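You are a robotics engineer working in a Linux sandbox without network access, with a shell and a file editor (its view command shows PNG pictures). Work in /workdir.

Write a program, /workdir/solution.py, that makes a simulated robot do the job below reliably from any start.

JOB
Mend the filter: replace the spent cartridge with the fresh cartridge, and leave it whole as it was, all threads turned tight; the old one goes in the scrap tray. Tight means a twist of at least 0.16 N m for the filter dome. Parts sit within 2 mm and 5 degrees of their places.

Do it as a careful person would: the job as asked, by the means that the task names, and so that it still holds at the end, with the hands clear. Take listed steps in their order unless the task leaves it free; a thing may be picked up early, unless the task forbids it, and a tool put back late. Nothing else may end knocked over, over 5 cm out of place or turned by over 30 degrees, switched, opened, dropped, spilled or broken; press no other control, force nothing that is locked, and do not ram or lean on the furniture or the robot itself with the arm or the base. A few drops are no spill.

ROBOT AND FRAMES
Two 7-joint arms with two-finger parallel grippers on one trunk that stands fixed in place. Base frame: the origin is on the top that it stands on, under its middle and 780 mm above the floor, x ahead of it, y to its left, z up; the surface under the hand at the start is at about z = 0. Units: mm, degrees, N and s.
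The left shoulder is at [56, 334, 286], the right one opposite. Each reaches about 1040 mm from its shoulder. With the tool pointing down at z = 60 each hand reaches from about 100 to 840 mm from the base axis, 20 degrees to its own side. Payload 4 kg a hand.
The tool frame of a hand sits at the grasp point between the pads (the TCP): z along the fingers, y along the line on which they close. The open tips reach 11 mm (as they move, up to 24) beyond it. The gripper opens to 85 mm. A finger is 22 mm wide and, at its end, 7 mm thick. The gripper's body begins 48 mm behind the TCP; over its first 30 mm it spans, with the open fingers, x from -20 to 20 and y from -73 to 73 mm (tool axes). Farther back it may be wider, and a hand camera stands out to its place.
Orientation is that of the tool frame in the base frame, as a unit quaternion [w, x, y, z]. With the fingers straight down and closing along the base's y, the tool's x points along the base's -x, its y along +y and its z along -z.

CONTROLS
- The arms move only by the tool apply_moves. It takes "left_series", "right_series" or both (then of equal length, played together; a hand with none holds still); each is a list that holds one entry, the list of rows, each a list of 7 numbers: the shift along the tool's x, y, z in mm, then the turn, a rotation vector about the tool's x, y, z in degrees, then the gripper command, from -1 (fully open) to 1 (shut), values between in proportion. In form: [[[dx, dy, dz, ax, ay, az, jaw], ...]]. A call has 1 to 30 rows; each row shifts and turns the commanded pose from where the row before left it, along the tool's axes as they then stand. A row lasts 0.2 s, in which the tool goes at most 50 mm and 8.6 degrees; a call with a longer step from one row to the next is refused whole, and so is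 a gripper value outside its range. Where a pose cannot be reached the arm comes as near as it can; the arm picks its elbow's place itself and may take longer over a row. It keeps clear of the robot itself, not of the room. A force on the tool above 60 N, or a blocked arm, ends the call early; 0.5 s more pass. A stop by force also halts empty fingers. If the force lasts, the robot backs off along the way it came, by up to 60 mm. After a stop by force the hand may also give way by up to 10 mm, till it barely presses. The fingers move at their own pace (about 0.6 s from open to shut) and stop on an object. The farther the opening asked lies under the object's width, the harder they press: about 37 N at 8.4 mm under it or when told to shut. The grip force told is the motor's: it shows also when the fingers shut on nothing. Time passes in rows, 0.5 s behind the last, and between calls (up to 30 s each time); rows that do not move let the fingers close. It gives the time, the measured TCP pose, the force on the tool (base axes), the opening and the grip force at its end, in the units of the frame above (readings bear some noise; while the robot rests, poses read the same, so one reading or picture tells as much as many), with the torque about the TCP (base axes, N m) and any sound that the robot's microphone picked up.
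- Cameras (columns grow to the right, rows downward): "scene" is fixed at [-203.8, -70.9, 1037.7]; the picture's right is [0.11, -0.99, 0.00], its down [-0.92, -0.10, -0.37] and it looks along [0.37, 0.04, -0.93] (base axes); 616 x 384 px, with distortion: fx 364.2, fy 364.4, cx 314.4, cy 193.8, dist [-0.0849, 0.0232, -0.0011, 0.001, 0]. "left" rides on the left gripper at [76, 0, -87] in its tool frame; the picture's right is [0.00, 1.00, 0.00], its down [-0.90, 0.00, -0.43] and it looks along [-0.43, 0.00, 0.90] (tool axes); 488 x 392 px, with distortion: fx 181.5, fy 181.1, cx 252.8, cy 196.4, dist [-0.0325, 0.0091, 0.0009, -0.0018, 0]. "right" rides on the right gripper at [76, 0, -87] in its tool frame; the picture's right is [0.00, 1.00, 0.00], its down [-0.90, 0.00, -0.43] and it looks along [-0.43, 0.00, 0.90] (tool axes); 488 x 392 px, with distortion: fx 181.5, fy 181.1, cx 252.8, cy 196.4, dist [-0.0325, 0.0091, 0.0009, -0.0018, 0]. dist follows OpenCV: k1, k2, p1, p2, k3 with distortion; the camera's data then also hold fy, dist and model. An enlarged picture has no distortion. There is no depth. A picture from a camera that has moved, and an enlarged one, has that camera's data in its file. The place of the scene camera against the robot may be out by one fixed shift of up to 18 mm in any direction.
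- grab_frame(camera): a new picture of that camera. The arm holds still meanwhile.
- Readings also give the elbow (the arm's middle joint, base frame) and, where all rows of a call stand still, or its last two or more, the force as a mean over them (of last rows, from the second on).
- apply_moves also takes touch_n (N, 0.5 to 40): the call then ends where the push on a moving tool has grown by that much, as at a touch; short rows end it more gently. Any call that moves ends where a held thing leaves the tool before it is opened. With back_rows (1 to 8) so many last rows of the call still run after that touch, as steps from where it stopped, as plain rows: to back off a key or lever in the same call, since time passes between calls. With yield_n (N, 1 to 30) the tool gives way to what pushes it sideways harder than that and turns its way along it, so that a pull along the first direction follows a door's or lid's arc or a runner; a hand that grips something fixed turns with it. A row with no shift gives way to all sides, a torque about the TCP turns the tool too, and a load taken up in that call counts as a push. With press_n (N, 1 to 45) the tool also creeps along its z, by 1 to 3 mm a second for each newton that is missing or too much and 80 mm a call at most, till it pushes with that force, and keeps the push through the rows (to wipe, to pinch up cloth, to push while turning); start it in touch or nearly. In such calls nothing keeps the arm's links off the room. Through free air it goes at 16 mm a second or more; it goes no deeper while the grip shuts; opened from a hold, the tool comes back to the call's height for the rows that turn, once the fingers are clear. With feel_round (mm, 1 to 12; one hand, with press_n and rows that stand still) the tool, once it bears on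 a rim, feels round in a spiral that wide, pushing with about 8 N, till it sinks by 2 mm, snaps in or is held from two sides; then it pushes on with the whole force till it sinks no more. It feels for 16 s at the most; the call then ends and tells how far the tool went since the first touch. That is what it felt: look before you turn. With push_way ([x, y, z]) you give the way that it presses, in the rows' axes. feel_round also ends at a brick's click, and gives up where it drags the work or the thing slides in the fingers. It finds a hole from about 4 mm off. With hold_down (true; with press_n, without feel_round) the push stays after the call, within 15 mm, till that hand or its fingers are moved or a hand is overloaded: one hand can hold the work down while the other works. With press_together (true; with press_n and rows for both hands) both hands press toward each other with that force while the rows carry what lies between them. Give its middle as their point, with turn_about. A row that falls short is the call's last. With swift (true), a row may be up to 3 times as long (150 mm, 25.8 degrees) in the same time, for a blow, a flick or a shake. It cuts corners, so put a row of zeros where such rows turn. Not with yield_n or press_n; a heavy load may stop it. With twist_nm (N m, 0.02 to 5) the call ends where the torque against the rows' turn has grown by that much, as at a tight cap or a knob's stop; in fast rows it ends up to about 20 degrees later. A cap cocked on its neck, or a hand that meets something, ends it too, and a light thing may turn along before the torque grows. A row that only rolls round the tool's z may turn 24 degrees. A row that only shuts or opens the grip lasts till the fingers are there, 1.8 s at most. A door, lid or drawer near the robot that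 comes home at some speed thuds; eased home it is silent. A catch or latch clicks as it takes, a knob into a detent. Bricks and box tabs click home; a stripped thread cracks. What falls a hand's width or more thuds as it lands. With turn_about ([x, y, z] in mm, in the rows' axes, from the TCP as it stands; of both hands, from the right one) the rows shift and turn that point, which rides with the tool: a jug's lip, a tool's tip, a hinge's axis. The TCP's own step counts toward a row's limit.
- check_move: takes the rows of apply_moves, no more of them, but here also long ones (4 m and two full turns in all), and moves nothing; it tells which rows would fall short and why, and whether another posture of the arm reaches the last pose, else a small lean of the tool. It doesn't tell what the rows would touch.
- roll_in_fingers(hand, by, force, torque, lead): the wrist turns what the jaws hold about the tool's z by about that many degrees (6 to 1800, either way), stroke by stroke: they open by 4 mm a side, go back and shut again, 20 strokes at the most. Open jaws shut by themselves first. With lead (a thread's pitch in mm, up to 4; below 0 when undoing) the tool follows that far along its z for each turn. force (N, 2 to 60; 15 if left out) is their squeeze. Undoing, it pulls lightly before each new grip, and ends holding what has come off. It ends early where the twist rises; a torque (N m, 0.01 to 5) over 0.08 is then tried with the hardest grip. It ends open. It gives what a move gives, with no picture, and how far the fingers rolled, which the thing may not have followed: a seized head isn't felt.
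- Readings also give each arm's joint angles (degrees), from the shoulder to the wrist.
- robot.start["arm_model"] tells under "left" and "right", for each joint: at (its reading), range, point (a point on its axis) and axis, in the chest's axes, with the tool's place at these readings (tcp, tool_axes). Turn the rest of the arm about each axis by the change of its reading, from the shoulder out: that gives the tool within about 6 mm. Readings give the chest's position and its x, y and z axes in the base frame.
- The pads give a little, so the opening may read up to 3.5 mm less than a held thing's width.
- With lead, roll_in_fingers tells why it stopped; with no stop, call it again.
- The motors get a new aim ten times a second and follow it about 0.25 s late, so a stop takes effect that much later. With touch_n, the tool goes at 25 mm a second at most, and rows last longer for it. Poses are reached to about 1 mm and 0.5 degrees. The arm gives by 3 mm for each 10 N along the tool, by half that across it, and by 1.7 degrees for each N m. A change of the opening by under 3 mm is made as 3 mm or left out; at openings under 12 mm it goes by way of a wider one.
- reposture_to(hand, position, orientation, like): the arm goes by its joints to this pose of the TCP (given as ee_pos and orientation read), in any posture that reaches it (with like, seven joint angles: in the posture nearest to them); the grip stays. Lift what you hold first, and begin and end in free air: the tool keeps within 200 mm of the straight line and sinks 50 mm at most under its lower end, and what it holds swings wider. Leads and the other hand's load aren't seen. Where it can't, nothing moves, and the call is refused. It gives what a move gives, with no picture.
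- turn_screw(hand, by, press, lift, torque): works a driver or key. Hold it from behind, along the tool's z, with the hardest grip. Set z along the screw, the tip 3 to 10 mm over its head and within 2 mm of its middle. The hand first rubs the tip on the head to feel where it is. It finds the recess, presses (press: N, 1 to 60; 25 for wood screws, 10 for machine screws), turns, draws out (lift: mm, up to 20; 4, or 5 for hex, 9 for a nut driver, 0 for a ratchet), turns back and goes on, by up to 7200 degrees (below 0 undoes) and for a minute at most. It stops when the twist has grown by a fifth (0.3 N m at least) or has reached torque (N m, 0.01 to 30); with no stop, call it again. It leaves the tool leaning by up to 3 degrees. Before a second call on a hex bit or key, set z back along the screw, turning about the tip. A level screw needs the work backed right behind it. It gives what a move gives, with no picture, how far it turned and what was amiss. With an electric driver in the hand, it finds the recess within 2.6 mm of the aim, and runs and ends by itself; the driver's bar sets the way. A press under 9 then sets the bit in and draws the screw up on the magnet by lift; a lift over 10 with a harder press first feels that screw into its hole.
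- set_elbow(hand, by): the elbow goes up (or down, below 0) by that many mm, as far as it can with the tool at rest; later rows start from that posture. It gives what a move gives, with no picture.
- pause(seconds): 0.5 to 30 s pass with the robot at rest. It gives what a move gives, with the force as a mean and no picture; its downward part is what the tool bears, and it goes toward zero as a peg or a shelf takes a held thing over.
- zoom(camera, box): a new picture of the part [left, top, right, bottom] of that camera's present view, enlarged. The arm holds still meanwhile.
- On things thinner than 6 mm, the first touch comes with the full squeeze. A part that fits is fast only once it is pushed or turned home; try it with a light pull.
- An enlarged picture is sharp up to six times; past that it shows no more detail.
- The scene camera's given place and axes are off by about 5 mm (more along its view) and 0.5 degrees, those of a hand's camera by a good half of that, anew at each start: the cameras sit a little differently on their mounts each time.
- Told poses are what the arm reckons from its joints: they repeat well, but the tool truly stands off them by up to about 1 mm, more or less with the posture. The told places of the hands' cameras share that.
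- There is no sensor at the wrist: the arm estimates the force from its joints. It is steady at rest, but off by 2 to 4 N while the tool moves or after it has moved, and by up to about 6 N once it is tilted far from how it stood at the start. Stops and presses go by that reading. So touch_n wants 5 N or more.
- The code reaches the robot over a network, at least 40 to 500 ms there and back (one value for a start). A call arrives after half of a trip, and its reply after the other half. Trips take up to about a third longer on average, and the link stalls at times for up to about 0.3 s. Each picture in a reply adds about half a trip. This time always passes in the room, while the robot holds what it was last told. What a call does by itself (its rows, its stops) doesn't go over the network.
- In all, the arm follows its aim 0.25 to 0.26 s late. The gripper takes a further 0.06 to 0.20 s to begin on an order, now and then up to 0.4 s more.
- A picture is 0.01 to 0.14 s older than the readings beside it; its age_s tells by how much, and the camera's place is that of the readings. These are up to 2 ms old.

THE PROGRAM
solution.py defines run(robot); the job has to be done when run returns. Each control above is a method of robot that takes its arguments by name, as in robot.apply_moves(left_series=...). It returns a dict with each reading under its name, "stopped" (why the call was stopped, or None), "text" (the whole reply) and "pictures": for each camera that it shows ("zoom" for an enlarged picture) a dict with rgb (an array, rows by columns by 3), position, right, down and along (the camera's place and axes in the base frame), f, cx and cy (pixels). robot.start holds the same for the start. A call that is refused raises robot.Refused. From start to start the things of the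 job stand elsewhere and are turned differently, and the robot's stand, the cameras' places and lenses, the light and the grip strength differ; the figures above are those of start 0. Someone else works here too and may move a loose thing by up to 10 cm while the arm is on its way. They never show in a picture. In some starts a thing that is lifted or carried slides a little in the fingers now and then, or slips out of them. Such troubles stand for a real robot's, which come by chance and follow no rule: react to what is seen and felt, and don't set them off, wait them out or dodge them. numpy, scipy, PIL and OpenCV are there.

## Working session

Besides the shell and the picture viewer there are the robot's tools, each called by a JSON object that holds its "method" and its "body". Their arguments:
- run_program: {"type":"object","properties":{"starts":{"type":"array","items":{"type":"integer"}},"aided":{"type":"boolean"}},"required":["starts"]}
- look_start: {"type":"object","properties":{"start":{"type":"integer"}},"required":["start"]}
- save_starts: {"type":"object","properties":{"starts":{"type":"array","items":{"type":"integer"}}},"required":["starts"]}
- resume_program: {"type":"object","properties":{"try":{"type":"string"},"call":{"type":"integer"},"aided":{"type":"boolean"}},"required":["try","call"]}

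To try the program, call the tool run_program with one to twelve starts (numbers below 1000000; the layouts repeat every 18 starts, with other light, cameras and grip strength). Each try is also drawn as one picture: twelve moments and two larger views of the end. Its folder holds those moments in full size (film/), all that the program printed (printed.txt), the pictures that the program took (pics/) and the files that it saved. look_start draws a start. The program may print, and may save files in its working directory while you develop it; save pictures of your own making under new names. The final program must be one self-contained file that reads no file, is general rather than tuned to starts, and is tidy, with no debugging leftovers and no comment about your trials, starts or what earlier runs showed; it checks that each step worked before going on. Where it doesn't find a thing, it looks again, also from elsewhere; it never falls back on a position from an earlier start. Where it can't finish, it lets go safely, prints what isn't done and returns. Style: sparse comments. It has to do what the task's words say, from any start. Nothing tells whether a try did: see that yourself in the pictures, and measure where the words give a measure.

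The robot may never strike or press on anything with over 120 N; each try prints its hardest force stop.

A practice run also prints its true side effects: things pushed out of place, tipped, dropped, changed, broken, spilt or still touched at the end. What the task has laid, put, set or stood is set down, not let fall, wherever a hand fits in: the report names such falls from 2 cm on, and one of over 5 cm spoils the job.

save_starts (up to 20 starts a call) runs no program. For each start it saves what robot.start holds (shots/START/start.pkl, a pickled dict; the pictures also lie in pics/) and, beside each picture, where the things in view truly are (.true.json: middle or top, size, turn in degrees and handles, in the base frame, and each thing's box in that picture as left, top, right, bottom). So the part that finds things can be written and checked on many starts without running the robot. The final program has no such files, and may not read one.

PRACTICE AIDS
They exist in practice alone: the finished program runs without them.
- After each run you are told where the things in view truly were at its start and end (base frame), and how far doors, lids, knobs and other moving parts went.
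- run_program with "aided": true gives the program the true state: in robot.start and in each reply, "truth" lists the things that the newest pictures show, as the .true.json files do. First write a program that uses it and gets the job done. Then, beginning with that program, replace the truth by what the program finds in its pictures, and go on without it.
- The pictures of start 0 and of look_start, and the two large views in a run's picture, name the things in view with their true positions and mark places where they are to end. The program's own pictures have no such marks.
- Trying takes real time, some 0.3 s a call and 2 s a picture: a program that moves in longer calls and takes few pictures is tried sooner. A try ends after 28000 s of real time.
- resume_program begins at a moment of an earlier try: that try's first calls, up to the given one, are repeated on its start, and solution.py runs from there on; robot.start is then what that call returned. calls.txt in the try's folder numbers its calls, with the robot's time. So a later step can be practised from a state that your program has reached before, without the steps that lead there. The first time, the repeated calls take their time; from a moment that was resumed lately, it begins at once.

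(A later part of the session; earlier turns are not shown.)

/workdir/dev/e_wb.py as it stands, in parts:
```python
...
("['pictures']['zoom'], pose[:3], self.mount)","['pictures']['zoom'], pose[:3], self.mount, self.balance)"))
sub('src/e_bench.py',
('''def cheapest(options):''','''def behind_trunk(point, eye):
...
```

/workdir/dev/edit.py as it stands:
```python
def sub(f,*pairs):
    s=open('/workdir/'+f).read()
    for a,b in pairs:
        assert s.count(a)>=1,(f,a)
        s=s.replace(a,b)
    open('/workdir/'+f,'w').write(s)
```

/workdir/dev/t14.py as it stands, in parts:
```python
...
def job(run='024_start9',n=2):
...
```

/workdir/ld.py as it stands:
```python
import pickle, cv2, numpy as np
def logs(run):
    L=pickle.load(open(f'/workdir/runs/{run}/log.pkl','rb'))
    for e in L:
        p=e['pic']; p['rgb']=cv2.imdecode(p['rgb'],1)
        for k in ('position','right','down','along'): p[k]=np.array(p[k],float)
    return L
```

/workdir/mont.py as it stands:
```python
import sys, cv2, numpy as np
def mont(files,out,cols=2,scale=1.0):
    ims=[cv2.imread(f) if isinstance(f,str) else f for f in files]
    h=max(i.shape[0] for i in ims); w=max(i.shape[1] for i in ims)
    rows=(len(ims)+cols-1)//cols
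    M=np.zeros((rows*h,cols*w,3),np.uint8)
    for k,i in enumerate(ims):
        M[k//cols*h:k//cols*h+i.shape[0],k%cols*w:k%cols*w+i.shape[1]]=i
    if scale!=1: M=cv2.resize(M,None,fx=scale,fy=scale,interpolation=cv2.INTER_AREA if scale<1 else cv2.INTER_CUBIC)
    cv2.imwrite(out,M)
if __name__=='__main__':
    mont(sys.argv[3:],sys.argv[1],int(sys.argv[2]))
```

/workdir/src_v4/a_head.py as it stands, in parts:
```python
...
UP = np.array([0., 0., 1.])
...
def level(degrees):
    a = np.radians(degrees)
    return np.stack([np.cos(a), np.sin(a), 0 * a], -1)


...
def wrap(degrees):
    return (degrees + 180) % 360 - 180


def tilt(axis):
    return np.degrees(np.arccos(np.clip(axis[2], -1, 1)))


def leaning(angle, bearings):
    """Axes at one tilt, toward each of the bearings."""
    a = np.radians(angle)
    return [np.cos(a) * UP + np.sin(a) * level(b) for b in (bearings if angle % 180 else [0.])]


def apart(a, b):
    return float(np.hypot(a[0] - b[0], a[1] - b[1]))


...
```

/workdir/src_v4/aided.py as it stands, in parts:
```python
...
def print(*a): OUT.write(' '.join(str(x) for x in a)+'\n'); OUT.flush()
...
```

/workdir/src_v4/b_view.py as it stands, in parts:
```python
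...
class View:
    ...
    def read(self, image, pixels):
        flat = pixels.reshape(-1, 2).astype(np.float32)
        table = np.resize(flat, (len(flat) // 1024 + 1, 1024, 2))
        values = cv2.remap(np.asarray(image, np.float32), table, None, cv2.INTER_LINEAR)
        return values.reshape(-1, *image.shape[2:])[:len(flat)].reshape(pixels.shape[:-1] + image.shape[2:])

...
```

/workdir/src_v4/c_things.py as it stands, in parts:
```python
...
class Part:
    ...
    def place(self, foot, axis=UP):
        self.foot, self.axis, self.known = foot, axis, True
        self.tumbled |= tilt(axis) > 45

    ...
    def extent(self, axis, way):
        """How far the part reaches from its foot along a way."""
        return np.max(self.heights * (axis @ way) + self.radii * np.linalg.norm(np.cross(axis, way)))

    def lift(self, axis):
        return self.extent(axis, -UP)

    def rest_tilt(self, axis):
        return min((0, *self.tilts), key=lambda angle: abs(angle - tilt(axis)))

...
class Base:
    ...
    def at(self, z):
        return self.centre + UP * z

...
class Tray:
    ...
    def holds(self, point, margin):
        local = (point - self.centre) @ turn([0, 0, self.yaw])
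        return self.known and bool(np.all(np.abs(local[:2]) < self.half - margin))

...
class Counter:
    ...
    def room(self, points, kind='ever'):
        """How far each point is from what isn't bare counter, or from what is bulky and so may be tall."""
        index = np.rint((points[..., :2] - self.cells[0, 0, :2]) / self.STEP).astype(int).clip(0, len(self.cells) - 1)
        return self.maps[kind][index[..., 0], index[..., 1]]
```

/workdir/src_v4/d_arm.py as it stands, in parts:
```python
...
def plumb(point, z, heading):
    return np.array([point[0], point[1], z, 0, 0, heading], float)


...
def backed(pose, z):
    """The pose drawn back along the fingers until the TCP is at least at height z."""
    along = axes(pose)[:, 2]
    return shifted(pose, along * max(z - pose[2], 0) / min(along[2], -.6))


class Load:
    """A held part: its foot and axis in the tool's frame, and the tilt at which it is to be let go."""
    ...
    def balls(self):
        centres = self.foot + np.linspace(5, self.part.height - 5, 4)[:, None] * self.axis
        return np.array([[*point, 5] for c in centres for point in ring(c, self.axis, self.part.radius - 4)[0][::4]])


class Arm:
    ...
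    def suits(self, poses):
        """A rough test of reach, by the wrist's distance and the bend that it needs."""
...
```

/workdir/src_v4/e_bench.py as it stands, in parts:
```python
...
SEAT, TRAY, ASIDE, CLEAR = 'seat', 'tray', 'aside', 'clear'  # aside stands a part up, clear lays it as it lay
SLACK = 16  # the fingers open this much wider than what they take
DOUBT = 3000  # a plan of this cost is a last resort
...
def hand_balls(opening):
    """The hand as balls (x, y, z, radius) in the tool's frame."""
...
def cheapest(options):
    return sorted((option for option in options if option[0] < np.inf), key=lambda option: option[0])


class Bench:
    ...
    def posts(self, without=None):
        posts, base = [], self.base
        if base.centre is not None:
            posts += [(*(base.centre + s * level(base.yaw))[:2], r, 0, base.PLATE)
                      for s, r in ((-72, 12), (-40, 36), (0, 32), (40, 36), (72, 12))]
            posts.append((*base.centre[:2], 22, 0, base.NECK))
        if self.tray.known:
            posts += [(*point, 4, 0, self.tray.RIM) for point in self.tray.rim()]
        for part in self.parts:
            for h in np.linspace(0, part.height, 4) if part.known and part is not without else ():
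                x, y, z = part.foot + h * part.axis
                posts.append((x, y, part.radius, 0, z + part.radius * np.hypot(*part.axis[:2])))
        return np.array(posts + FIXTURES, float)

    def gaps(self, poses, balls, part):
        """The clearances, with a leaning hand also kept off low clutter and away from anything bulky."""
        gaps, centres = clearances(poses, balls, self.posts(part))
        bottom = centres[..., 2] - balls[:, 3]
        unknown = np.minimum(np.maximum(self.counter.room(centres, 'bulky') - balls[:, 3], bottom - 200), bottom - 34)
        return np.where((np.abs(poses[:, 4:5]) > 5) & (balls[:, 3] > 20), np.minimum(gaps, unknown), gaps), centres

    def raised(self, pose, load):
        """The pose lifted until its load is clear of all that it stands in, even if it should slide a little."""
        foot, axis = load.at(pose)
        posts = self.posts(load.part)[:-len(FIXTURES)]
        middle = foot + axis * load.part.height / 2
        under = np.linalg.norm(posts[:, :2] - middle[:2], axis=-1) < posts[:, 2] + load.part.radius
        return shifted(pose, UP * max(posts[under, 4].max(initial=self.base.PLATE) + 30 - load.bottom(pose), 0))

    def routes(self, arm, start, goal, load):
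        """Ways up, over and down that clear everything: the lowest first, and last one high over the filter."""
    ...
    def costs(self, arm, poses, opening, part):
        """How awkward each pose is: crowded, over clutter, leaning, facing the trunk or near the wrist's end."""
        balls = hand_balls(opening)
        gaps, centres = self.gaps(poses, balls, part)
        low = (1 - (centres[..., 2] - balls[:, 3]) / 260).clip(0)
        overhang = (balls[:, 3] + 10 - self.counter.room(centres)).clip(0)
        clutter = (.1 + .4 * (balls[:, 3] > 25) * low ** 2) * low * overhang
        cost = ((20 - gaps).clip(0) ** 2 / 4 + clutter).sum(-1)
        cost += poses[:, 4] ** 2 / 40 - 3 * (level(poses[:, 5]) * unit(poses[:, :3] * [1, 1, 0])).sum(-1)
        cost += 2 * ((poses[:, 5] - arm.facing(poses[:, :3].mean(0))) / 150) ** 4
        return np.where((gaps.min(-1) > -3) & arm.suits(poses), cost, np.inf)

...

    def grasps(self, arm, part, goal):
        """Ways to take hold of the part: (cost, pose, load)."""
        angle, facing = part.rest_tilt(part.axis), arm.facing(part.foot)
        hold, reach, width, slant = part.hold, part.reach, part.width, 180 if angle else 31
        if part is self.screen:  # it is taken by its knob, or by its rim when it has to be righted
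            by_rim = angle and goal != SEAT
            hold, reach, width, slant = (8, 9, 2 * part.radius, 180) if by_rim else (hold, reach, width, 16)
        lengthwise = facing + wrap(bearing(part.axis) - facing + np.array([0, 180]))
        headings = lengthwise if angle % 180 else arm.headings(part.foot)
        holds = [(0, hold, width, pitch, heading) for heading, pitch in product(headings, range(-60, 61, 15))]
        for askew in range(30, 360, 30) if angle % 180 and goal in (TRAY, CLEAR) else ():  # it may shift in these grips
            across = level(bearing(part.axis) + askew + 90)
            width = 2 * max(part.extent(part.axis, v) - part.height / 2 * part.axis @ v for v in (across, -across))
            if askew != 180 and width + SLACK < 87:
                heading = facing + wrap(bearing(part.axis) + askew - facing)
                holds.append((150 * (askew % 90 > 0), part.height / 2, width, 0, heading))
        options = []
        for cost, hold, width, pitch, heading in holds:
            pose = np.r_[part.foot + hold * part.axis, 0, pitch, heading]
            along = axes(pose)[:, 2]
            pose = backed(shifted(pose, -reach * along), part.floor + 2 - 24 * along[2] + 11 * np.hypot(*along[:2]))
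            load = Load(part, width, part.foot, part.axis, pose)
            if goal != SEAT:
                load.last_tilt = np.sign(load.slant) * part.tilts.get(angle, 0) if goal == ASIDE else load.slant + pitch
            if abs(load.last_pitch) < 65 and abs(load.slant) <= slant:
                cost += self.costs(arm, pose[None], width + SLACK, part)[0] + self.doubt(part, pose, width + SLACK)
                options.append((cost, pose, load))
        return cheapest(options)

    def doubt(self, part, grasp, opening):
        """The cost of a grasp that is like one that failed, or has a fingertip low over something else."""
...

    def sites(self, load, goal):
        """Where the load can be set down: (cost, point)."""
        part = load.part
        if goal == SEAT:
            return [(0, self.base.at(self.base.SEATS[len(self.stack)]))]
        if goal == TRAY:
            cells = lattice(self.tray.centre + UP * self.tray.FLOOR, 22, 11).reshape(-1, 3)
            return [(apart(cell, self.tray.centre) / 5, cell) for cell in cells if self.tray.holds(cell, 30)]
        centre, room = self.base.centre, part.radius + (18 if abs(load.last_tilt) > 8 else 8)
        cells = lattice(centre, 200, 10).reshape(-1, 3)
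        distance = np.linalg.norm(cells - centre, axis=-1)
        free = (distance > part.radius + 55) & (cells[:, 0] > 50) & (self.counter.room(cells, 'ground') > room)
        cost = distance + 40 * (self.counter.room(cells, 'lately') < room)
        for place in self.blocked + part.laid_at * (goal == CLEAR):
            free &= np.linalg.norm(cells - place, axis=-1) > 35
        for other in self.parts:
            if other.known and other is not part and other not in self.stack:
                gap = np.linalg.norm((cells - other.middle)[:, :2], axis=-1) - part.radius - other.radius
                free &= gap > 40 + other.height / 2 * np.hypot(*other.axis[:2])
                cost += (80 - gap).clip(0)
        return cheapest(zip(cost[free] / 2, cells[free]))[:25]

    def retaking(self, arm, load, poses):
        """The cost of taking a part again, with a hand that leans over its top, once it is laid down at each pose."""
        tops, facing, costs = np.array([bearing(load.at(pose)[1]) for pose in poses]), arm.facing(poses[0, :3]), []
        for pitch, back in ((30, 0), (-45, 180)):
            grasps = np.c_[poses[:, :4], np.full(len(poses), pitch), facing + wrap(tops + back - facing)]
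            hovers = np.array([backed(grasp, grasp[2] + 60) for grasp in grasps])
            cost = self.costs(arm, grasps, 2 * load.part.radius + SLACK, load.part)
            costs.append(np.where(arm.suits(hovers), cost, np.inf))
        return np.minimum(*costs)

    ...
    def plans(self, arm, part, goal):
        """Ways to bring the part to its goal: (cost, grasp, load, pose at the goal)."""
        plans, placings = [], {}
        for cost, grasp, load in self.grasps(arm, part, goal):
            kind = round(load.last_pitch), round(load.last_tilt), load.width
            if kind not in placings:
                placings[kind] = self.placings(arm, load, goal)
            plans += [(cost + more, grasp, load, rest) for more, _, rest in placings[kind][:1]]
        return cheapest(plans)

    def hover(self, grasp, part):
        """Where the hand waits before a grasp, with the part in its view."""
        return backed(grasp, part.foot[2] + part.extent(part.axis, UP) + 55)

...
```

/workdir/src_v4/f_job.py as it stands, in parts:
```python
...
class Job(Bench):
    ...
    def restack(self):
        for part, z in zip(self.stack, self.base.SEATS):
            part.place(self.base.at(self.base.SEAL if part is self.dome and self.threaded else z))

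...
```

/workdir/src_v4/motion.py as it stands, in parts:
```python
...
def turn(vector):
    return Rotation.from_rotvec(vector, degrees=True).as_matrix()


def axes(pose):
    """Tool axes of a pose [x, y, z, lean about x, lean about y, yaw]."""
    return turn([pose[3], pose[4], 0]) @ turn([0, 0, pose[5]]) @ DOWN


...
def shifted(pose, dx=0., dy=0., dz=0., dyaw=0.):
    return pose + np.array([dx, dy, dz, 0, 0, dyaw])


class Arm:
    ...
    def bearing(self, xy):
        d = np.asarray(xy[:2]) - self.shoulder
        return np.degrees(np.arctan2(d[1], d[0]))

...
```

View /workdir/m1.png

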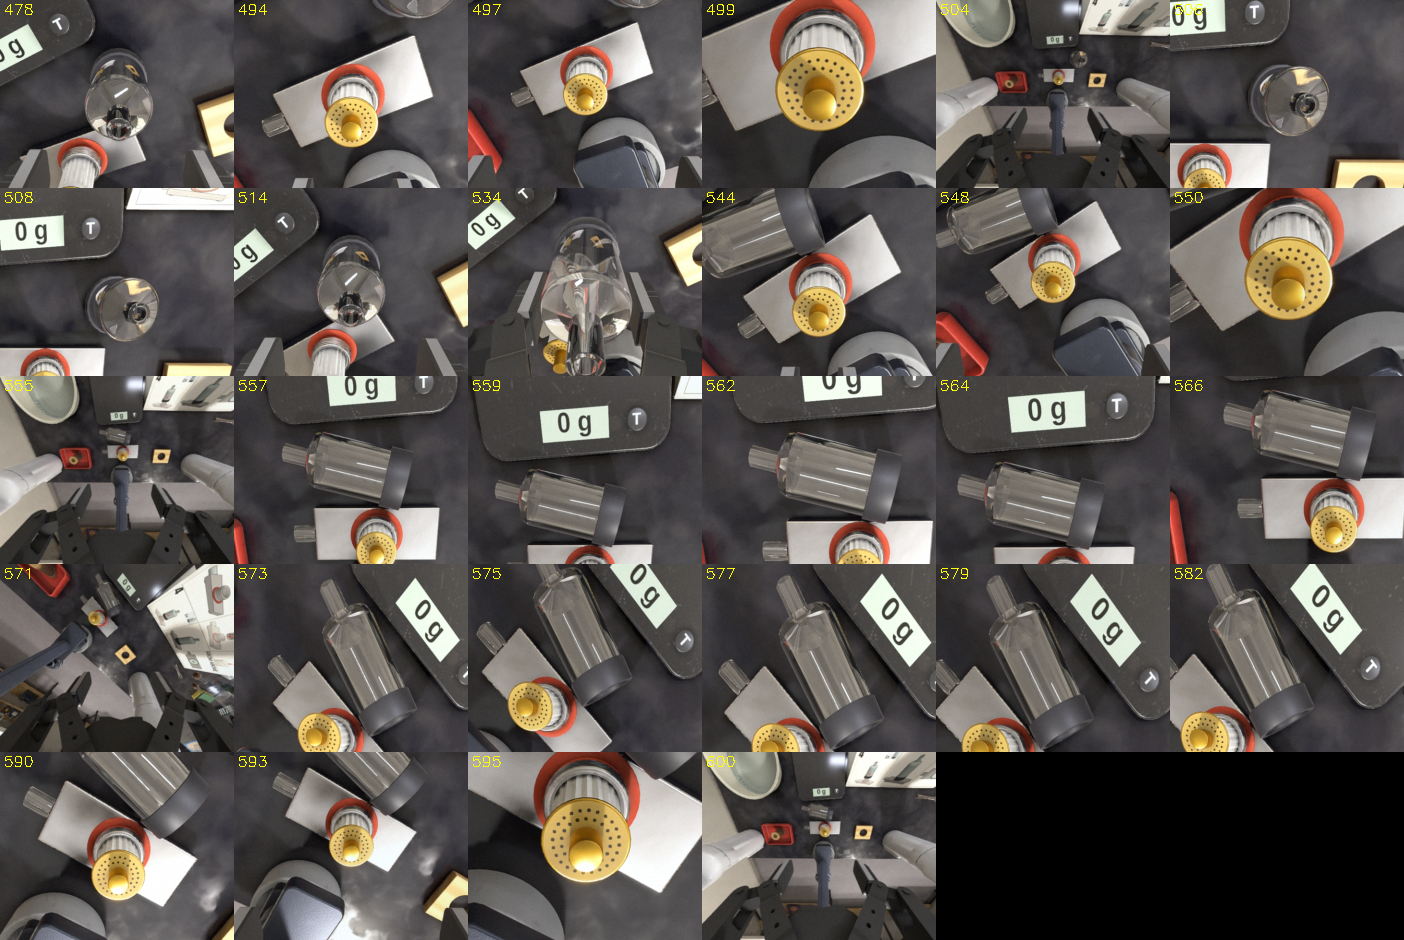

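```bash
cd /workdir/dev && cat common.py | head -30; cat > t46.py <<'E'
from t14 import *
import copy
j=job('026_start5',5); j.spent.place(np.array([95,189,4.])); j.stack=[j.fresh,j.screen]; j.restack()
part=j.dome; axis=leaning(92,[74])[0]
part.place(np.array([184,25,part.lift(axis)])-axis*[1,1,0]*59,axis); print(part.foot,part.middle)
for arm in j.arms:
    for goal in (ASIDE,CLEAR):
        print(arm.side,goal,[(int(c),g.round().tolist()) for c,g,l in j.grasps(arm,part,goal)][:4],len(j.plans(arm,part,goal)))
arm=j.arms[1]; posts=j.posts(part)
for heading in (74,-106):
  for pitch in(-45,-30,0,30,45,60):
    pose=np.r_[part.foot+74*axis,0,pitch,heading]; along=axes(pose)[:,2]
    pose=backed(shifted(pose,-9*along),part.floor+2-24*along[2]+11*np.hypot(*along[:2]))
    g,c=j.gaps(pose[None],hand_balls(65),part)
    print(heading,pitch,pose[:3].round(),g[0].round().astype(int).tolist(),[a.suits(pose[None])[0] for a in j.arms],round(j.doubt(part,pose,65)))
print([(x,j.counter.room(np.array([x,40.,0]),'ground')) for x in range(140,250,9)])
E
python t46.py
```

```text
import sys, glob, pickle, cv2, numpy as np
sys.path.insert(0,'/workdir')
from ld import logs
from mont import mont
def source(*names):
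    return ''.join(open(f).read() for f in sorted(glob.glob('/workdir/src/?_*.py')) if not names or f.split('/')[-1][0] in names)
RUNS=[r.split('/')[-2] for r in sorted(glob.glob('/workdir/runs/01[456]_*/log.pkl'))]
def draw(v,pts,s=2,col=(0,255,0),im=None):
    if im is None: im=cv2.resize(v.rgb[:,:,::-1].astype(np.uint8),None,fx=s,fy=s,interpolation=cv2.INTER_CUBIC)
    for u in (v.project(np.array(pts))+.5)*s-.5:
        cv2.circle(im,(int(u[0]*16),int(u[1]*16)),14,col,-1,cv2.LINE_AA,4)
    return im
np.set_printoptions(linewidth=200,suppress=True)
def V(e,m,g): return g['View'](e['pic'],e['pose'][:3],np.array(m,float))
[167.74730275 -31.67989116  27.98612739] [184.          25.          25.92705709]
right aside [] 0
right clear [] 0
left aside [] 0
left clear [(3730, [187.0, 37.0, 34.0, 0.0, -15.0, 74.0]), (3736, [187.0, 37.0, 34.0, 0.0, 15.0, -106.0])] 2
74 -45 [186.  33.  32.] [50, 31, 0, 12, 48, 75, 36, -1, 10, 0, -26, 13, 28, 42, 20] [np.False_, np.True_] 3030
74 -30 [187.  35.  33.] [69, 46, 3, 17, 54, 69, 63, -2, 13, 9, -12, 12, 31, 49, 31] [np.False_, np.True_] 3030
74 0 [188.  39.  34.] [105, 86, 31, 50, 86, 140, 156, -3, 16, 31, 23, 11, 33, 55, 74] [np.True_, np.True_] 3480
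74 30 [189.  44.  33.] [5, 24, 35, 36, 7, -5, 42, -4, 15, 34, 31, 12, 31, 49, 31] [np.True_, np.False_] 1950
74 45 [190.  46.  32.] [-16, 11, 20, 13, -25, -45, -9, -4, 13, 31, 20, 13, 28, 42, 20] [np.True_, np.False_] 1950
74 60 [190.  47.  30.] [-51, -14, 0, -5, -44, -70, -75, -3, 11, 28, 5, 14, 24, 33, 5] [np.False_, np.False_] 1950
-106 -45 [190.  46.  32.] [73, 61, 20, 13, -25, -45, -9, 13, 28, 42, 20, -4, 13, 31, 20] [np.True_, np.False_] 1950
-106 -30 [189.  44.  33.] [53, 72, 35, 36, 7, -5, 42, 12, 31, 49, 31, -4, 15, 34, 31] [np.True_, np.False_] 1950
-106 0 [188.  39.  34.] [25, 35, 31, 50, 86, 140, 156, 11, 33, 55, 74, -3, 16, 31, 23] [np.True_, np.True_] 3480
-106 30 [187.  35.  33.] [18, 23, 3, 17, 54, 69, 63, 12, 31, 49, 31, -2, 13, 9, -12] [np.False_, np.True_] 3030
-106 45 [186.  33.  32.] [-16, 19, 0, 12, 48, 75, 36, 13, 28, 42, 20, -1, 10, 0, -26] [np.False_, np.True_] 3030
-106 60 [186.  32.  30.] [-51, -14, 0, 19, 38, 59, -13, 14, 24, 33, 5, 0, 6, -7, -33] [np.False_, np.True_] 3030
[(140, np.float32(0.0)), (149, np.float32(0.0)), (158, np.float32(9.0)), (167, np.float32(18.0)), (176, np.float32(27.0)), (185, np.float32(33.5907)), (194, np.float32(24.590698)), (203, np.float32(15.5907)), (212, np.float32(6.5906997)), (221, np.float32(0.0)), (230, np.float32(0.0)), (239, np.float32(0.0)), (248, np.float32(0.0))]
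```

```bash
cd /workdir/dev && cat > t47.py <<'E'
import os; os.environ['OMP_NUM_THREADS']='1'; os.environ['OPENBLAS_NUM_THREADS']='1'
from t14 import *
import copy, multiprocessing as mp
cv2.setNumThreads(1)
J=job('026_start5',5)
BOX=[((117,-5),(27.5,64.5),0),((117,70),(8,14),0),((335,15),(105,80),4),((87,200),(46,63),0),((97,-175),(28,28),0),((357,-245),(87,165),0)]
CYL=[((0,0),50),((60,330),48),((60,-330),48),((320,220),75)]
def gap(p):
    g=[np.linalg.norm((np.abs((np.r_[p[:2]-np.array(c),0]@turn([0,0,y]))[:2])-h).clip(0)) for c,h,y in BOX]
    return min(g+[apart(p,c)-r for c,r in CYL])
def free(part,x,y,b):
    axis=level(float(b)); side=level(b+90.)
    hs=np.linspace(0,part.height,9); rs=np.interp(hs,part.heights,part.radii)
    if part.name=='brass screen': return gap(np.array([x,y]))>17 and x>0
    return all(gap(np.array([x,y,0])+(h-part.height/2)*axis+s*r*.95*side)>0 for h,r in zip(hs,rs) for s in(-1,0,1)) and x>0
def sample(name,rng):
    part=getattr(J,name)
    while True:
        x,y,b=rng.normal(160,50),rng.normal(-10,80),rng.uniform(0,360)
        if free(part,x,y,b): break
    d=level(b+90.)*rng.choice([-1,1])
    for _ in range(int(rng.uniform(0,120))):
        if not free(part,x+d[0],y+d[1],b): break
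        x,y=x+d[0],y+d[1]
    return int(round(x)),int(round(y)),int(b)
def chain(case):
    name,ang,x,y,b=case
    j=copy.deepcopy(J); j.fresh.known=False
    j.spent.place(np.array([83,183,4.]))
    j.stack={'dome':[j.fresh,j.screen],'screen':[j.fresh],'fresh':[],'spent':[]}[name]; j.restack()
    if name!='dome': j.dome.place(np.array([187,-75,0.]) if apart((x,y),(187,-75))>85 else np.array([177,105,0.]))
    if name in('fresh','spent'): j.screen.place(np.array([197,15,0.]) if apart((x,y),(197,15))>70 else np.array([57,90,0.]) if apart((x,y),(57,90))>70 else np.array([197,-190,0.]))
    part=getattr(j,name); axis=leaning(ang,[b])[0]
    part.place(np.array([x,y,part.lift(axis)])-axis*[1,1,0]*part.height/2,axis)
    s=''; G0=TRAY if name=='spent' else SEAT
    for _ in range(5):
        a=part.rest_tilt(part.axis); done=None
        for dbt,goal in product((False,True),[G0]*(G0==TRAY or a<40)+[ASIDE]+[CLEAR]*(a>0)):
            o=cheapest((ps[0][0],arm,ps) for arm in j.arms for ps in [[p for p in j.plans(arm,part,goal) if (p[0]>DOUBT)==dbt]] if ps)
            for c,arm,ps in o:
                for _,g,load,rest in ps[:15]:
                    if next(j.routes(arm,plumb((117,-5),290,0),j.hover(g,part),None),None) and next(j.routes(arm,j.raised(g,load),j.raised(rest,load),load),None):
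                        done=_,arm,g,load,rest; break
                if done: break
            if done: break
        if not done: return case,False,s+' NONE'
        c,arm,g,load,rest=done
        s+=f' {goal}:{arm.side[0]}{c:.0f} r{g[3]:.0f} {g[4]:.0f}>{rest[4]:.0f}'+(f'({rest[0]:.0f},{rest[1]:.0f})' if goal in(ASIDE,CLEAR) else '')+'?'*dbt
        if goal==G0: return case,True,s
        f,ax=load.at(rest); ang=part.rest_tilt(ax) if tilt(ax)>60 or goal==CLEAR else 0; ax=leaning(ang,[bearing(ax)])[0]
        part.place(np.r_[f[:2],part.lift(ax)],ax); part.laid_at+=[part.middle*[1,1,0]]*(goal==CLEAR)
    return case,False,s+' LOOP'
if __name__=='__main__':
    rng=np.random.default_rng(0); name,ang=sys.argv[1],int(sys.argv[2])
    cases=[(name,ang,*sample(name,rng)) for _ in range(int(os.environ.get('N',50)))]+[('dome',92,184,25,74)]*(name=='dome')
    with mp.Pool(2) as p: res=p.map(chain,cases,1)
    print(name,ang,sum(r[1] for r in res),'of',len(res),'doubtful',sum(r[1] and '?' in r[2] for r in res))
    for r in res:
        if not r[1] or ('?' in r[2] and os.environ.get('V')): print(r[0][2:],r[2][:130])
E
time python t47.py dome 92; time python t47.py fresh 90
```

```text
dome 92 36 of 51 doubtful 18
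(187, 7, 111)  NONE
(94, -120, 346)  NONE
(124, -98, 350)  NONE
(163, -85, 204)  NONE
(158, -349, 141)  NONE
(167, -74, 250)  NONE
(160, 77, 296)  NONE
(126, -101, 154)  NONE
(190, 53, 269)  NONE
(168, 59, 281)  NONE
(161, -84, 67)  NONE
(175, -30, 274)  NONE
(193, -324, 200)  NONE
(147, -105, 201)  NONE
(169, -86, 188)  NONE
fresh 90 48 of 50 doubtful 0
(35, -56, 205)  NONE
(99, -264, 292)  NONE
real	1m2.344s
user	1m53.974s
sys	0m0.341s

real	2m57.472s
user	5m37.771s
sys	0m0.359s
```

```bash
cd /workdir/dev && cat > e_lying.py <<'E'
from edit import sub
sub('src/e_bench.py',
("""            posts += [(*(base.centre + s * level(base.yaw))[:2], r, 0, base.PLATE)
                      for s, r in ((-72, 12), (-40, 36), (0, 32), (40, 36), (72, 12))]
""","""            discs = [*product((-52, -26, 0, 26, 52), (-14, 14), [17]), (-74, 0, 11), (74, 0, 11)]
            posts += [(*(base.centre + turn(base.yaw * UP) @ (x, y, 0))[:2], r, 0, base.PLATE) for x, y, r in discs]
"""),
("""        return np.where((np.abs(poses[:, 4:5]) > 5) & (balls[:, 3] > 20), np.minimum(gaps, unknown), gaps), centres
""","""        leans = np.hypot(poses[:, 3:4], poses[:, 4:5]) > 5
        return np.where(leans & (balls[:, 3] > 20), np.minimum(gaps, unknown), gaps), centres
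"""),
("""        cost += poses[:, 4] ** 2 / 40 - 3""","""        cost += (poses[:, 3:5] ** 2).sum(-1) / 40 - 3"""))
s=open('/workdir/src/e_bench.py').read()
a=s.index('    def grasps(self'); b=s.index('    def sites(self')
s=s[:a]+'''    def holds(self, arm, part, goal):
        """The grips that suit the part as it rests: (cost, place along it, reach, width, roll, pitch, heading)."""
        angle, facing = part.rest_tilt(part.axis), arm.facing(part.foot)
        hold, reach, width = part.hold, part.reach, part.width
        if part is self.screen and angle and goal != SEAT:  # to be righted, it is taken by its rim
            hold, reach, width = 8, 9, 2 * part.radius
        lengthwise = facing + wrap(bearing(part.axis) - facing + np.array([0, 180]))
        for heading, pitch in product(lengthwise if angle % 180 else arm.headings(part.foot), range(-60, 61, 15)):
            yield 0, hold, reach, width, 0, pitch, heading
        if angle % 180 == 0 or goal not in (TRAY, CLEAR):
            return
        for askew in range(30, 360, 30):  # it may shift in these grips
            across = level(bearing(part.axis) + askew + 90)
            span = 2 * max(part.extent(part.axis, v) - part.height / 2 * part.axis @ v for v in (across, -across))
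            if askew != 180 and span + SLACK < 87:
                heading = facing + wrap(bearing(part.axis) + askew - facing)
                yield 150 * (askew % 90 > 0), part.height / 2, reach, span, 0, 0, heading
        if part is self.dome:  # it is stout enough for fingertips that stay above a low thing beside it
            for heading, place, roll in product(lengthwise, (9, 32, 53, 74), (0, -22, 22)):
                yield 100, place, 15, 2 * np.interp(place, part.heights, part.radii), roll, 0, heading

    def grasps(self, arm, part, goal):
        """Ways to take hold of the part: (cost, pose, load)."""
        angle, options = part.rest_tilt(part.axis), []
        slant = 16 if part is self.screen and (goal == SEAT or not angle) else 180 if angle else 31
        for cost, hold, reach, width, *attitude in self.holds(arm, part, goal):
            pose = np.r_[part.foot + hold * part.axis, attitude]
            front, _, along = axes(pose).T
            pose = backed(shifted(pose, -reach * along), part.floor + 2 - 24 * along[2] + 11 * abs(front[2]))
            load = Load(part, width, part.foot, part.axis, pose)
            if goal == ASIDE:
                load.last_tilt = np.sign(load.slant) * part.tilts.get(angle, 0)
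            elif goal != SEAT:
                load.last_tilt = load.slant + pose[4]
            if abs(load.last_pitch) < 65 and abs(load.slant) <= slant:
                cost += self.costs(arm, pose[None], width + SLACK, part)[0] + self.doubt(part, pose, width + SLACK)
                options.append((cost, pose, load))
        return cheapest(options)

    def doubt(self, part, grasp, opening):
        """The cost of a grasp that is like one that failed, or has a fingertip low over something else."""
        cost = DOUBT * sum(1 + (np.abs(grasp - old)[3:5].max() < 20) for old in part.fumbled
                           if apart(grasp, old) < 15 and abs(wrap(2 * (grasp[5] - old[5]))) < 50)
        if part.floor < 2 and part.rest_tilt(part.axis):
            tips = grasp[:3] + np.array([[0, side * (opening / 2 + 2), 14] for side in (-1, 1)]) @ axes(grasp).T
            cost += DOUBT * np.sum((tips[:, 2] < 25) * (1 - self.counter.room(tips, 'ground') / 10).clip(0) ** 2)
        return cost

'''+s[b:]
open('/workdir/src/e_bench.py','w').write(s)
sub('src/e_bench.py',
("""        tops, facing, costs = np.array([bearing(load.at(pose)[1]) for pose in poses]), arm.facing(poses[0, :3]), []
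        for pitch, back in ((30, 0), (-45, 180)):
            grasps = np.c_[poses[:, :4], np.full(len(poses), pitch), facing + wrap(tops + back - facing)]
""","""        feet, tops = np.array([load.at(pose) for pose in poses]).transpose(1, 0, 2)
        places, facing, costs = (feet + load.part.hold * tops)[:, :2], arm.facing(poses[0, :3]), []
        for pitch, back in ((30, 0), (-45, 180)):
            headings = facing + wrap(bearing(tops.T) + back - facing)
            grasps = np.c_[places, poses[:, 2:4], np.full(len(poses), pitch), headings]
"""),
("""            kind = round(load.last_pitch), round(load.last_tilt), load.width
""","""            kind = round(load.last_pitch), round(load.last_tilt), load.width, round(load.foot[0] / 20)
"""))
E
python e_lying.py; cd ..; ./mk.sh; python dev/lint.py; cd dev; time V=1 python t47.py dome 92
```

```text
unused def run
dome 92 51 of 51 doubtful 0
real	1m57.668s
user	3m41.873s
sys	0m0.439s
```

```bash
cd /workdir/dev && cat drop.py; echo ------; cat scen.py; echo -----; cat scen_old.py | head -40; cat lg.sh
```

```text
# ---- deliberate drops, by layout ----
_FR=[(44,-76),(192,-173),(0,-254),(30,-85),(167,-206),(176,-174),(181,148),(168,-108),(120,-260),(28,-241),(5,-205),(23,-240),(177,-117),(172,-173),(197,-129),(-4,-247),(167,-115),(187,-33)]
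_SC=SCEN
_state={'n':{}}
_tt=Job.try_travel
def _tt2(self,goal,*on):
    arm=self.arm
    if 'layout' not in _state and self.fresh.known:
        c=T['fresh cartridge']['centre']; _state['layout']=int(np.argmin([apart(c,f) for f in _FR]))
    if arm.load:
        name=arm.load.part.name.split()[0]; n=_state['n'][name]=_state['n'].get(name,0)+1
        for sname,sn,frac,lean in _SC.get(_state['layout'],()):
            if (sname,sn)==(name,n):
                route=next(self.routes(arm,arm.aim,goal,arm.load)); arm.go(route[0])
                end=route[0]+(route[-2]-route[0])*frac+np.r_[0,0,0,0,lean,0] if frac else route[0]+np.r_[0,0,0,0,lean,0]
                poses=arm.line(end,20); load=arm.load; arm.load=None
                if frac and frac<1:
                    arm.play(poses[:-1]) if len(poses)>1 else None
                    arm.opening=min(load.width+30,85); arm.play(arm.line(end+np.r_[unit(end[:3]-route[0][:3])*45,0,0,0],15))
                else:
                    arm.play(poses); arm.grip(min(load.width+30,85))
                arm.opening=85
                load.part.foot=load.at(arm.aim)[0]; note('DROPPED',name,_f(load.part.foot))
                raise Trouble(f'the {load.part.name} slipped out of the fingers (on purpose)')
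    return _tt(self,goal,*on)
Job.try_travel=_tt2
------

SCEN={13:[('fresh',1,.5,-25)]}
-----

SCEN={0:[('fresh',1,0,0)],1:[('brass',1,0,0)],3:[('spent',1,0,0)],4:[('dome',1,0,0)],5:[('dome',2,0,-20)],6:[('spent',1,.35,20)],7:[('brass',2,0,0)],12:[('brass',1,.3,0)],13:[('fresh',1,.5,-25)],14:[('brass',2,0,25)],16:[('dome',1,.7,10)],17:[('fresh',1,0,30)]}
#!/bin/sh
# lg.sh rundir from to
grep -v "check_base\|try_travel\|> let_go\|> recover\|> take_stock\|> plan" runs/$1/log.txt | sed -E 's/\.0([],])/\1/g; s/ +/ /g; s/ foot_z.*//' | cut -c1-190 | sed -n "${2:-1},${3:-60}p"
```

```bash
cd /workdir && ls && ls dev src && cat dev/scen.py dev/drop.py && cat mk.sh && cat dev/lg.sh dev/sum.sh
```

```text
__pycache__
dev
e1.py
e2.py
e3.py
e4.py
e5.py
e6.py
e7.py
e8.py
geo.py
kin.py
ld.py
lib.py
m1.png
m2.png
mk.sh
mont.py
old
pics
runs
shots
solution.py
src
src_v1
src_v2
src_v3
src_v4
start0
survey.py
dev:
cal_exp.py
cols.pkl
common.py
drag.py
drop.py
e_lying.py
e_tidy.py
e_wb.py
ed1.py
ed2.py
ed3.py
edit.py
ends.py
hooks.py
lg.sh
lint.py
mounts.pkl
scen.py
scen_old.py
solution_036.py
solution_18of18.py
sum.sh
t1.py
t10.py
t11.py
t12.py
t13.py
t14.py
t15.py
t16.py
t17.py
t18.py
t19.py
t2.py
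t20.py
t21.py
t22.py
t23.py
t24.py
t25.py
t26.py
t27.py
t28.py
t29.py
t3.py
t30.py
t31.py
t32.py
t33.py
t34.py
t35.py
t36.py
t4.py
t40.py
t41.py
t42.py
t43.py
t44.py
t45.py
t46.py
t47.py
t5.py
t6.py
t7.py
t8.py
t9.py
tight.py
tight2.py
undo.py
wb.pkl

src:
a_head.py
aided.py
b_view.py
c_things.py
d_arm.py
e_bench.py
f_job.py
motion.py

SCEN={13:[('fresh',1,.5,-25)]}

# ---- deliberate drops, by layout ----
_FR=[(44,-76),(192,-173),(0,-254),(30,-85),(167,-206),(176,-174),(181,148),(168,-108),(120,-260),(28,-241),(5,-205),(23,-240),(177,-117),(172,-173),(197,-129),(-4,-247),(167,-115),(187,-33)]
_SC=SCEN
_state={'n':{}}
_tt=Job.try_travel
def _tt2(self,goal,*on):
    arm=self.arm
    if 'layout' not in _state and self.fresh.known:
        c=T['fresh cartridge']['centre']; _state['layout']=int(np.argmin([apart(c,f) for f in _FR]))
    if arm.load:
        name=arm.load.part.name.split()[0]; n=_state['n'][name]=_state['n'].get(name,0)+1
        for sname,sn,frac,lean in _SC.get(_state['layout'],()):
            if (sname,sn)==(name,n):
                route=next(self.routes(arm,arm.aim,goal,arm.load)); arm.go(route[0])
                end=route[0]+(route[-2]-route[0])*frac+np.r_[0,0,0,0,lean,0] if frac else route[0]+np.r_[0,0,0,0,lean,0]
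                poses=arm.line(end,20); load=arm.load; arm.load=None
                if frac and frac<1:
                    arm.play(poses[:-1]) if len(poses)>1 else None
                    arm.opening=min(load.width+30,85); arm.play(arm.line(end+np.r_[unit(end[:3]-route[0][:3])*45,0,0,0],15))
                else:
                    arm.play(poses); arm.grip(min(load.width+30,85))
                arm.opening=85
                load.part.foot=load.at(arm.aim)[0]; note('DROPPED',name,_f(load.part.foot))
                raise Trouble(f'the {load.part.name} slipped out of the fingers (on purpose)')
    return _tt(self,goal,*on)
Job.try_travel=_tt2
#!/bin/sh
# ./mk.sh [dev files...]
cd /workdir; cat src/?_*.py "$@" > solution.py; python -m py_compile solution.py
#!/bin/sh
# lg.sh rundir from to
grep -v "check_base\|try_travel\|> let_go\|> recover\|> take_stock\|> plan" runs/$1/log.txt | sed -E 's/\.0([],])/\1/g; s/ +/ /g; s/ foot_z.*//' | cut -c1-190 | sed -n "${2:-1},${3:-60}p"
#!/bin/sh
for r in /workdir/runs/$1_*; do echo "$(basename $r): $(grep PRINT $r/log.txt | sed -E 's/ +PRINT (Setback: )?/ /; s/^ +//' | cut -c1-70 | tr '\n' ';')"; done
```

```bash
cd /workdir && diff dev/solution_036.py solution.py
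```

```text
750,751c750,751
<             posts += [(*(base.centre + s * level(base.yaw))[:2], r, 0, base.PLATE)
<                       for s, r in ((-72, 12), (-40, 36), (0, 32), (40, 36), (72, 12))]
---
>             discs = [*product((-52, -26, 0, 26, 52), (-14, 14), [17]), (-74, 0, 11), (74, 0, 11)]
>             posts += [(*(base.centre + turn(base.yaw * UP) @ (x, y, 0))[:2], r, 0, base.PLATE) for x, y, r in discs]
766c766,767
<         return np.where((np.abs(poses[:, 4:5]) > 5) & (balls[:, 3] > 20), np.minimum(gaps, unknown), gaps), centres
---
>         leans = np.hypot(poses[:, 3:4], poses[:, 4:5]) > 5
>         return np.where(leans & (balls[:, 3] > 20), np.minimum(gaps, unknown), gaps), centres
814c815
<         cost += poses[:, 4] ** 2 / 40 - 3 * (level(poses[:, 5]) * unit(poses[:, :3] * [1, 1, 0])).sum(-1)
---
>         cost += (poses[:, 3:5] ** 2).sum(-1) / 40 - 3 * (level(poses[:, 5]) * unit(poses[:, :3] * [1, 1, 0])).sum(-1)
829,830c830,831
<     def grasps(self, arm, part, goal):
<         """Ways to take hold of the part: (cost, pose, load)."""
---
>     def holds(self, arm, part, goal):
>         """The grips that suit the part as it rests: (cost, place along it, reach, width, roll, pitch, heading)."""
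832,835c833,835
<         hold, reach, width, slant = part.hold, part.reach, part.width, 180 if angle else 31
<         if part is self.screen:  # it is taken by its knob, or by its rim when it has to be righted
<             by_rim = angle and goal != SEAT
<             hold, reach, width, slant = (8, 9, 2 * part.radius, 180) if by_rim else (hold, reach, width, 16)
---
>         hold, reach, width = part.hold, part.reach, part.width
>         if part is self.screen and angle and goal != SEAT:  # to be righted, it is taken by its rim
>             hold, reach, width = 8, 9, 2 * part.radius
837,839c837,841
<         headings = lengthwise if angle % 180 else arm.headings(part.foot)
<         holds = [(0, hold, width, pitch, heading) for heading, pitch in product(headings, range(-60, 61, 15))]
<         for askew in range(30, 360, 30) if angle % 180 and goal in (TRAY, CLEAR) else ():  # it may shift in these grips
---
>         for heading, pitch in product(lengthwise if angle % 180 else arm.headings(part.foot), range(-60, 61, 15)):
>             yield 0, hold, reach, width, 0, pitch, heading
>         if angle % 180 == 0 or goal not in (TRAY, CLEAR):
>             return
>         for askew in range(30, 360, 30):  # it may shift in these grips
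841,842c843,844
<             width = 2 * max(part.extent(part.axis, v) - part.height / 2 * part.axis @ v for v in (across, -across))
<             if askew != 180 and width + SLACK < 87:
---
>             span = 2 * max(part.extent(part.axis, v) - part.height / 2 * part.axis @ v for v in (across, -across))
>             if askew != 180 and span + SLACK < 87:
844,849c846,858
<                 holds.append((150 * (askew % 90 > 0), part.height / 2, width, 0, heading))
<         options = []
<         for cost, hold, width, pitch, heading in holds:
<             pose = np.r_[part.foot + hold * part.axis, 0, pitch, heading]
<             along = axes(pose)[:, 2]
<             pose = backed(shifted(pose, -reach * along), part.floor + 2 - 24 * along[2] + 11 * np.hypot(*along[:2]))
---
>                 yield 150 * (askew % 90 > 0), part.height / 2, reach, span, 0, 0, heading
>         if part is self.dome:  # it is stout enough for fingertips that stay above a low thing beside it
>             for heading, place, roll in product(lengthwise, (9, 32, 53, 74), (0, -22, 22)):
>                 yield 100, place, 15, 2 * np.interp(place, part.heights, part.radii), roll, 0, heading
> 
>     def grasps(self, arm, part, goal):
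>         """Ways to take hold of the part: (cost, pose, load)."""
>         angle, options = part.rest_tilt(part.axis), []
>         slant = 16 if part is self.screen and (goal == SEAT or not angle) else 180 if angle else 31
>         for cost, hold, reach, width, *attitude in self.holds(arm, part, goal):
>             pose = np.r_[part.foot + hold * part.axis, attitude]
>             front, _, along = axes(pose).T
>             pose = backed(shifted(pose, -reach * along), part.floor + 2 - 24 * along[2] + 11 * abs(front[2]))
851,852c860,863
<             if goal != SEAT:
<                 load.last_tilt = np.sign(load.slant) * part.tilts.get(angle, 0) if goal == ASIDE else load.slant + pitch
---
>             if goal == ASIDE:
>                 load.last_tilt = np.sign(load.slant) * part.tilts.get(angle, 0)
>             elif goal != SEAT:
>                 load.last_tilt = load.slant + pose[4]
860c871
<         cost = DOUBT * sum(1 + (abs(grasp[4] - old[4]) < 20) for old in part.fumbled
---
>         cost = DOUBT * sum(1 + (np.abs(grasp - old)[3:5].max() < 20) for old in part.fumbled
862,864c873,875
<         tips = grasp[:3] + np.array([[0, side * (opening / 2 + 2), 14] for side in (-1, 1)]) @ axes(grasp).T
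<         if tips[0, 2] < 28 and part.floor < 2 and part.rest_tilt(part.axis):
<             cost += DOUBT * np.sum((1 - self.counter.room(tips, 'ground') / 10).clip(0) ** 2)
---
>         if part.floor < 2 and part.rest_tilt(part.axis):
>             tips = grasp[:3] + np.array([[0, side * (opening / 2 + 2), 14] for side in (-1, 1)]) @ axes(grasp).T
>             cost += DOUBT * np.sum((tips[:, 2] < 25) * (1 - self.counter.room(tips, 'ground') / 10).clip(0) ** 2)
891c902,903
<         tops, facing, costs = np.array([bearing(load.at(pose)[1]) for pose in poses]), arm.facing(poses[0, :3]), []
---
>         feet, tops = np.array([load.at(pose) for pose in poses]).transpose(1, 0, 2)
>         places, facing, costs = (feet + load.part.hold * tops)[:, :2], arm.facing(poses[0, :3]), []
893c905,906
<             grasps = np.c_[poses[:, :4], np.full(len(poses), pitch), facing + wrap(tops + back - facing)]
---
>             headings = facing + wrap(bearing(tops.T) + back - facing)
>             grasps = np.c_[places, poses[:, 2:4], np.full(len(poses), pitch), headings]
917c930
<             kind = round(load.last_pitch), round(load.last_tilt), load.width
---
>             kind = round(load.last_pitch), round(load.last_tilt), load.width, round(load.foot[0] / 20)
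```

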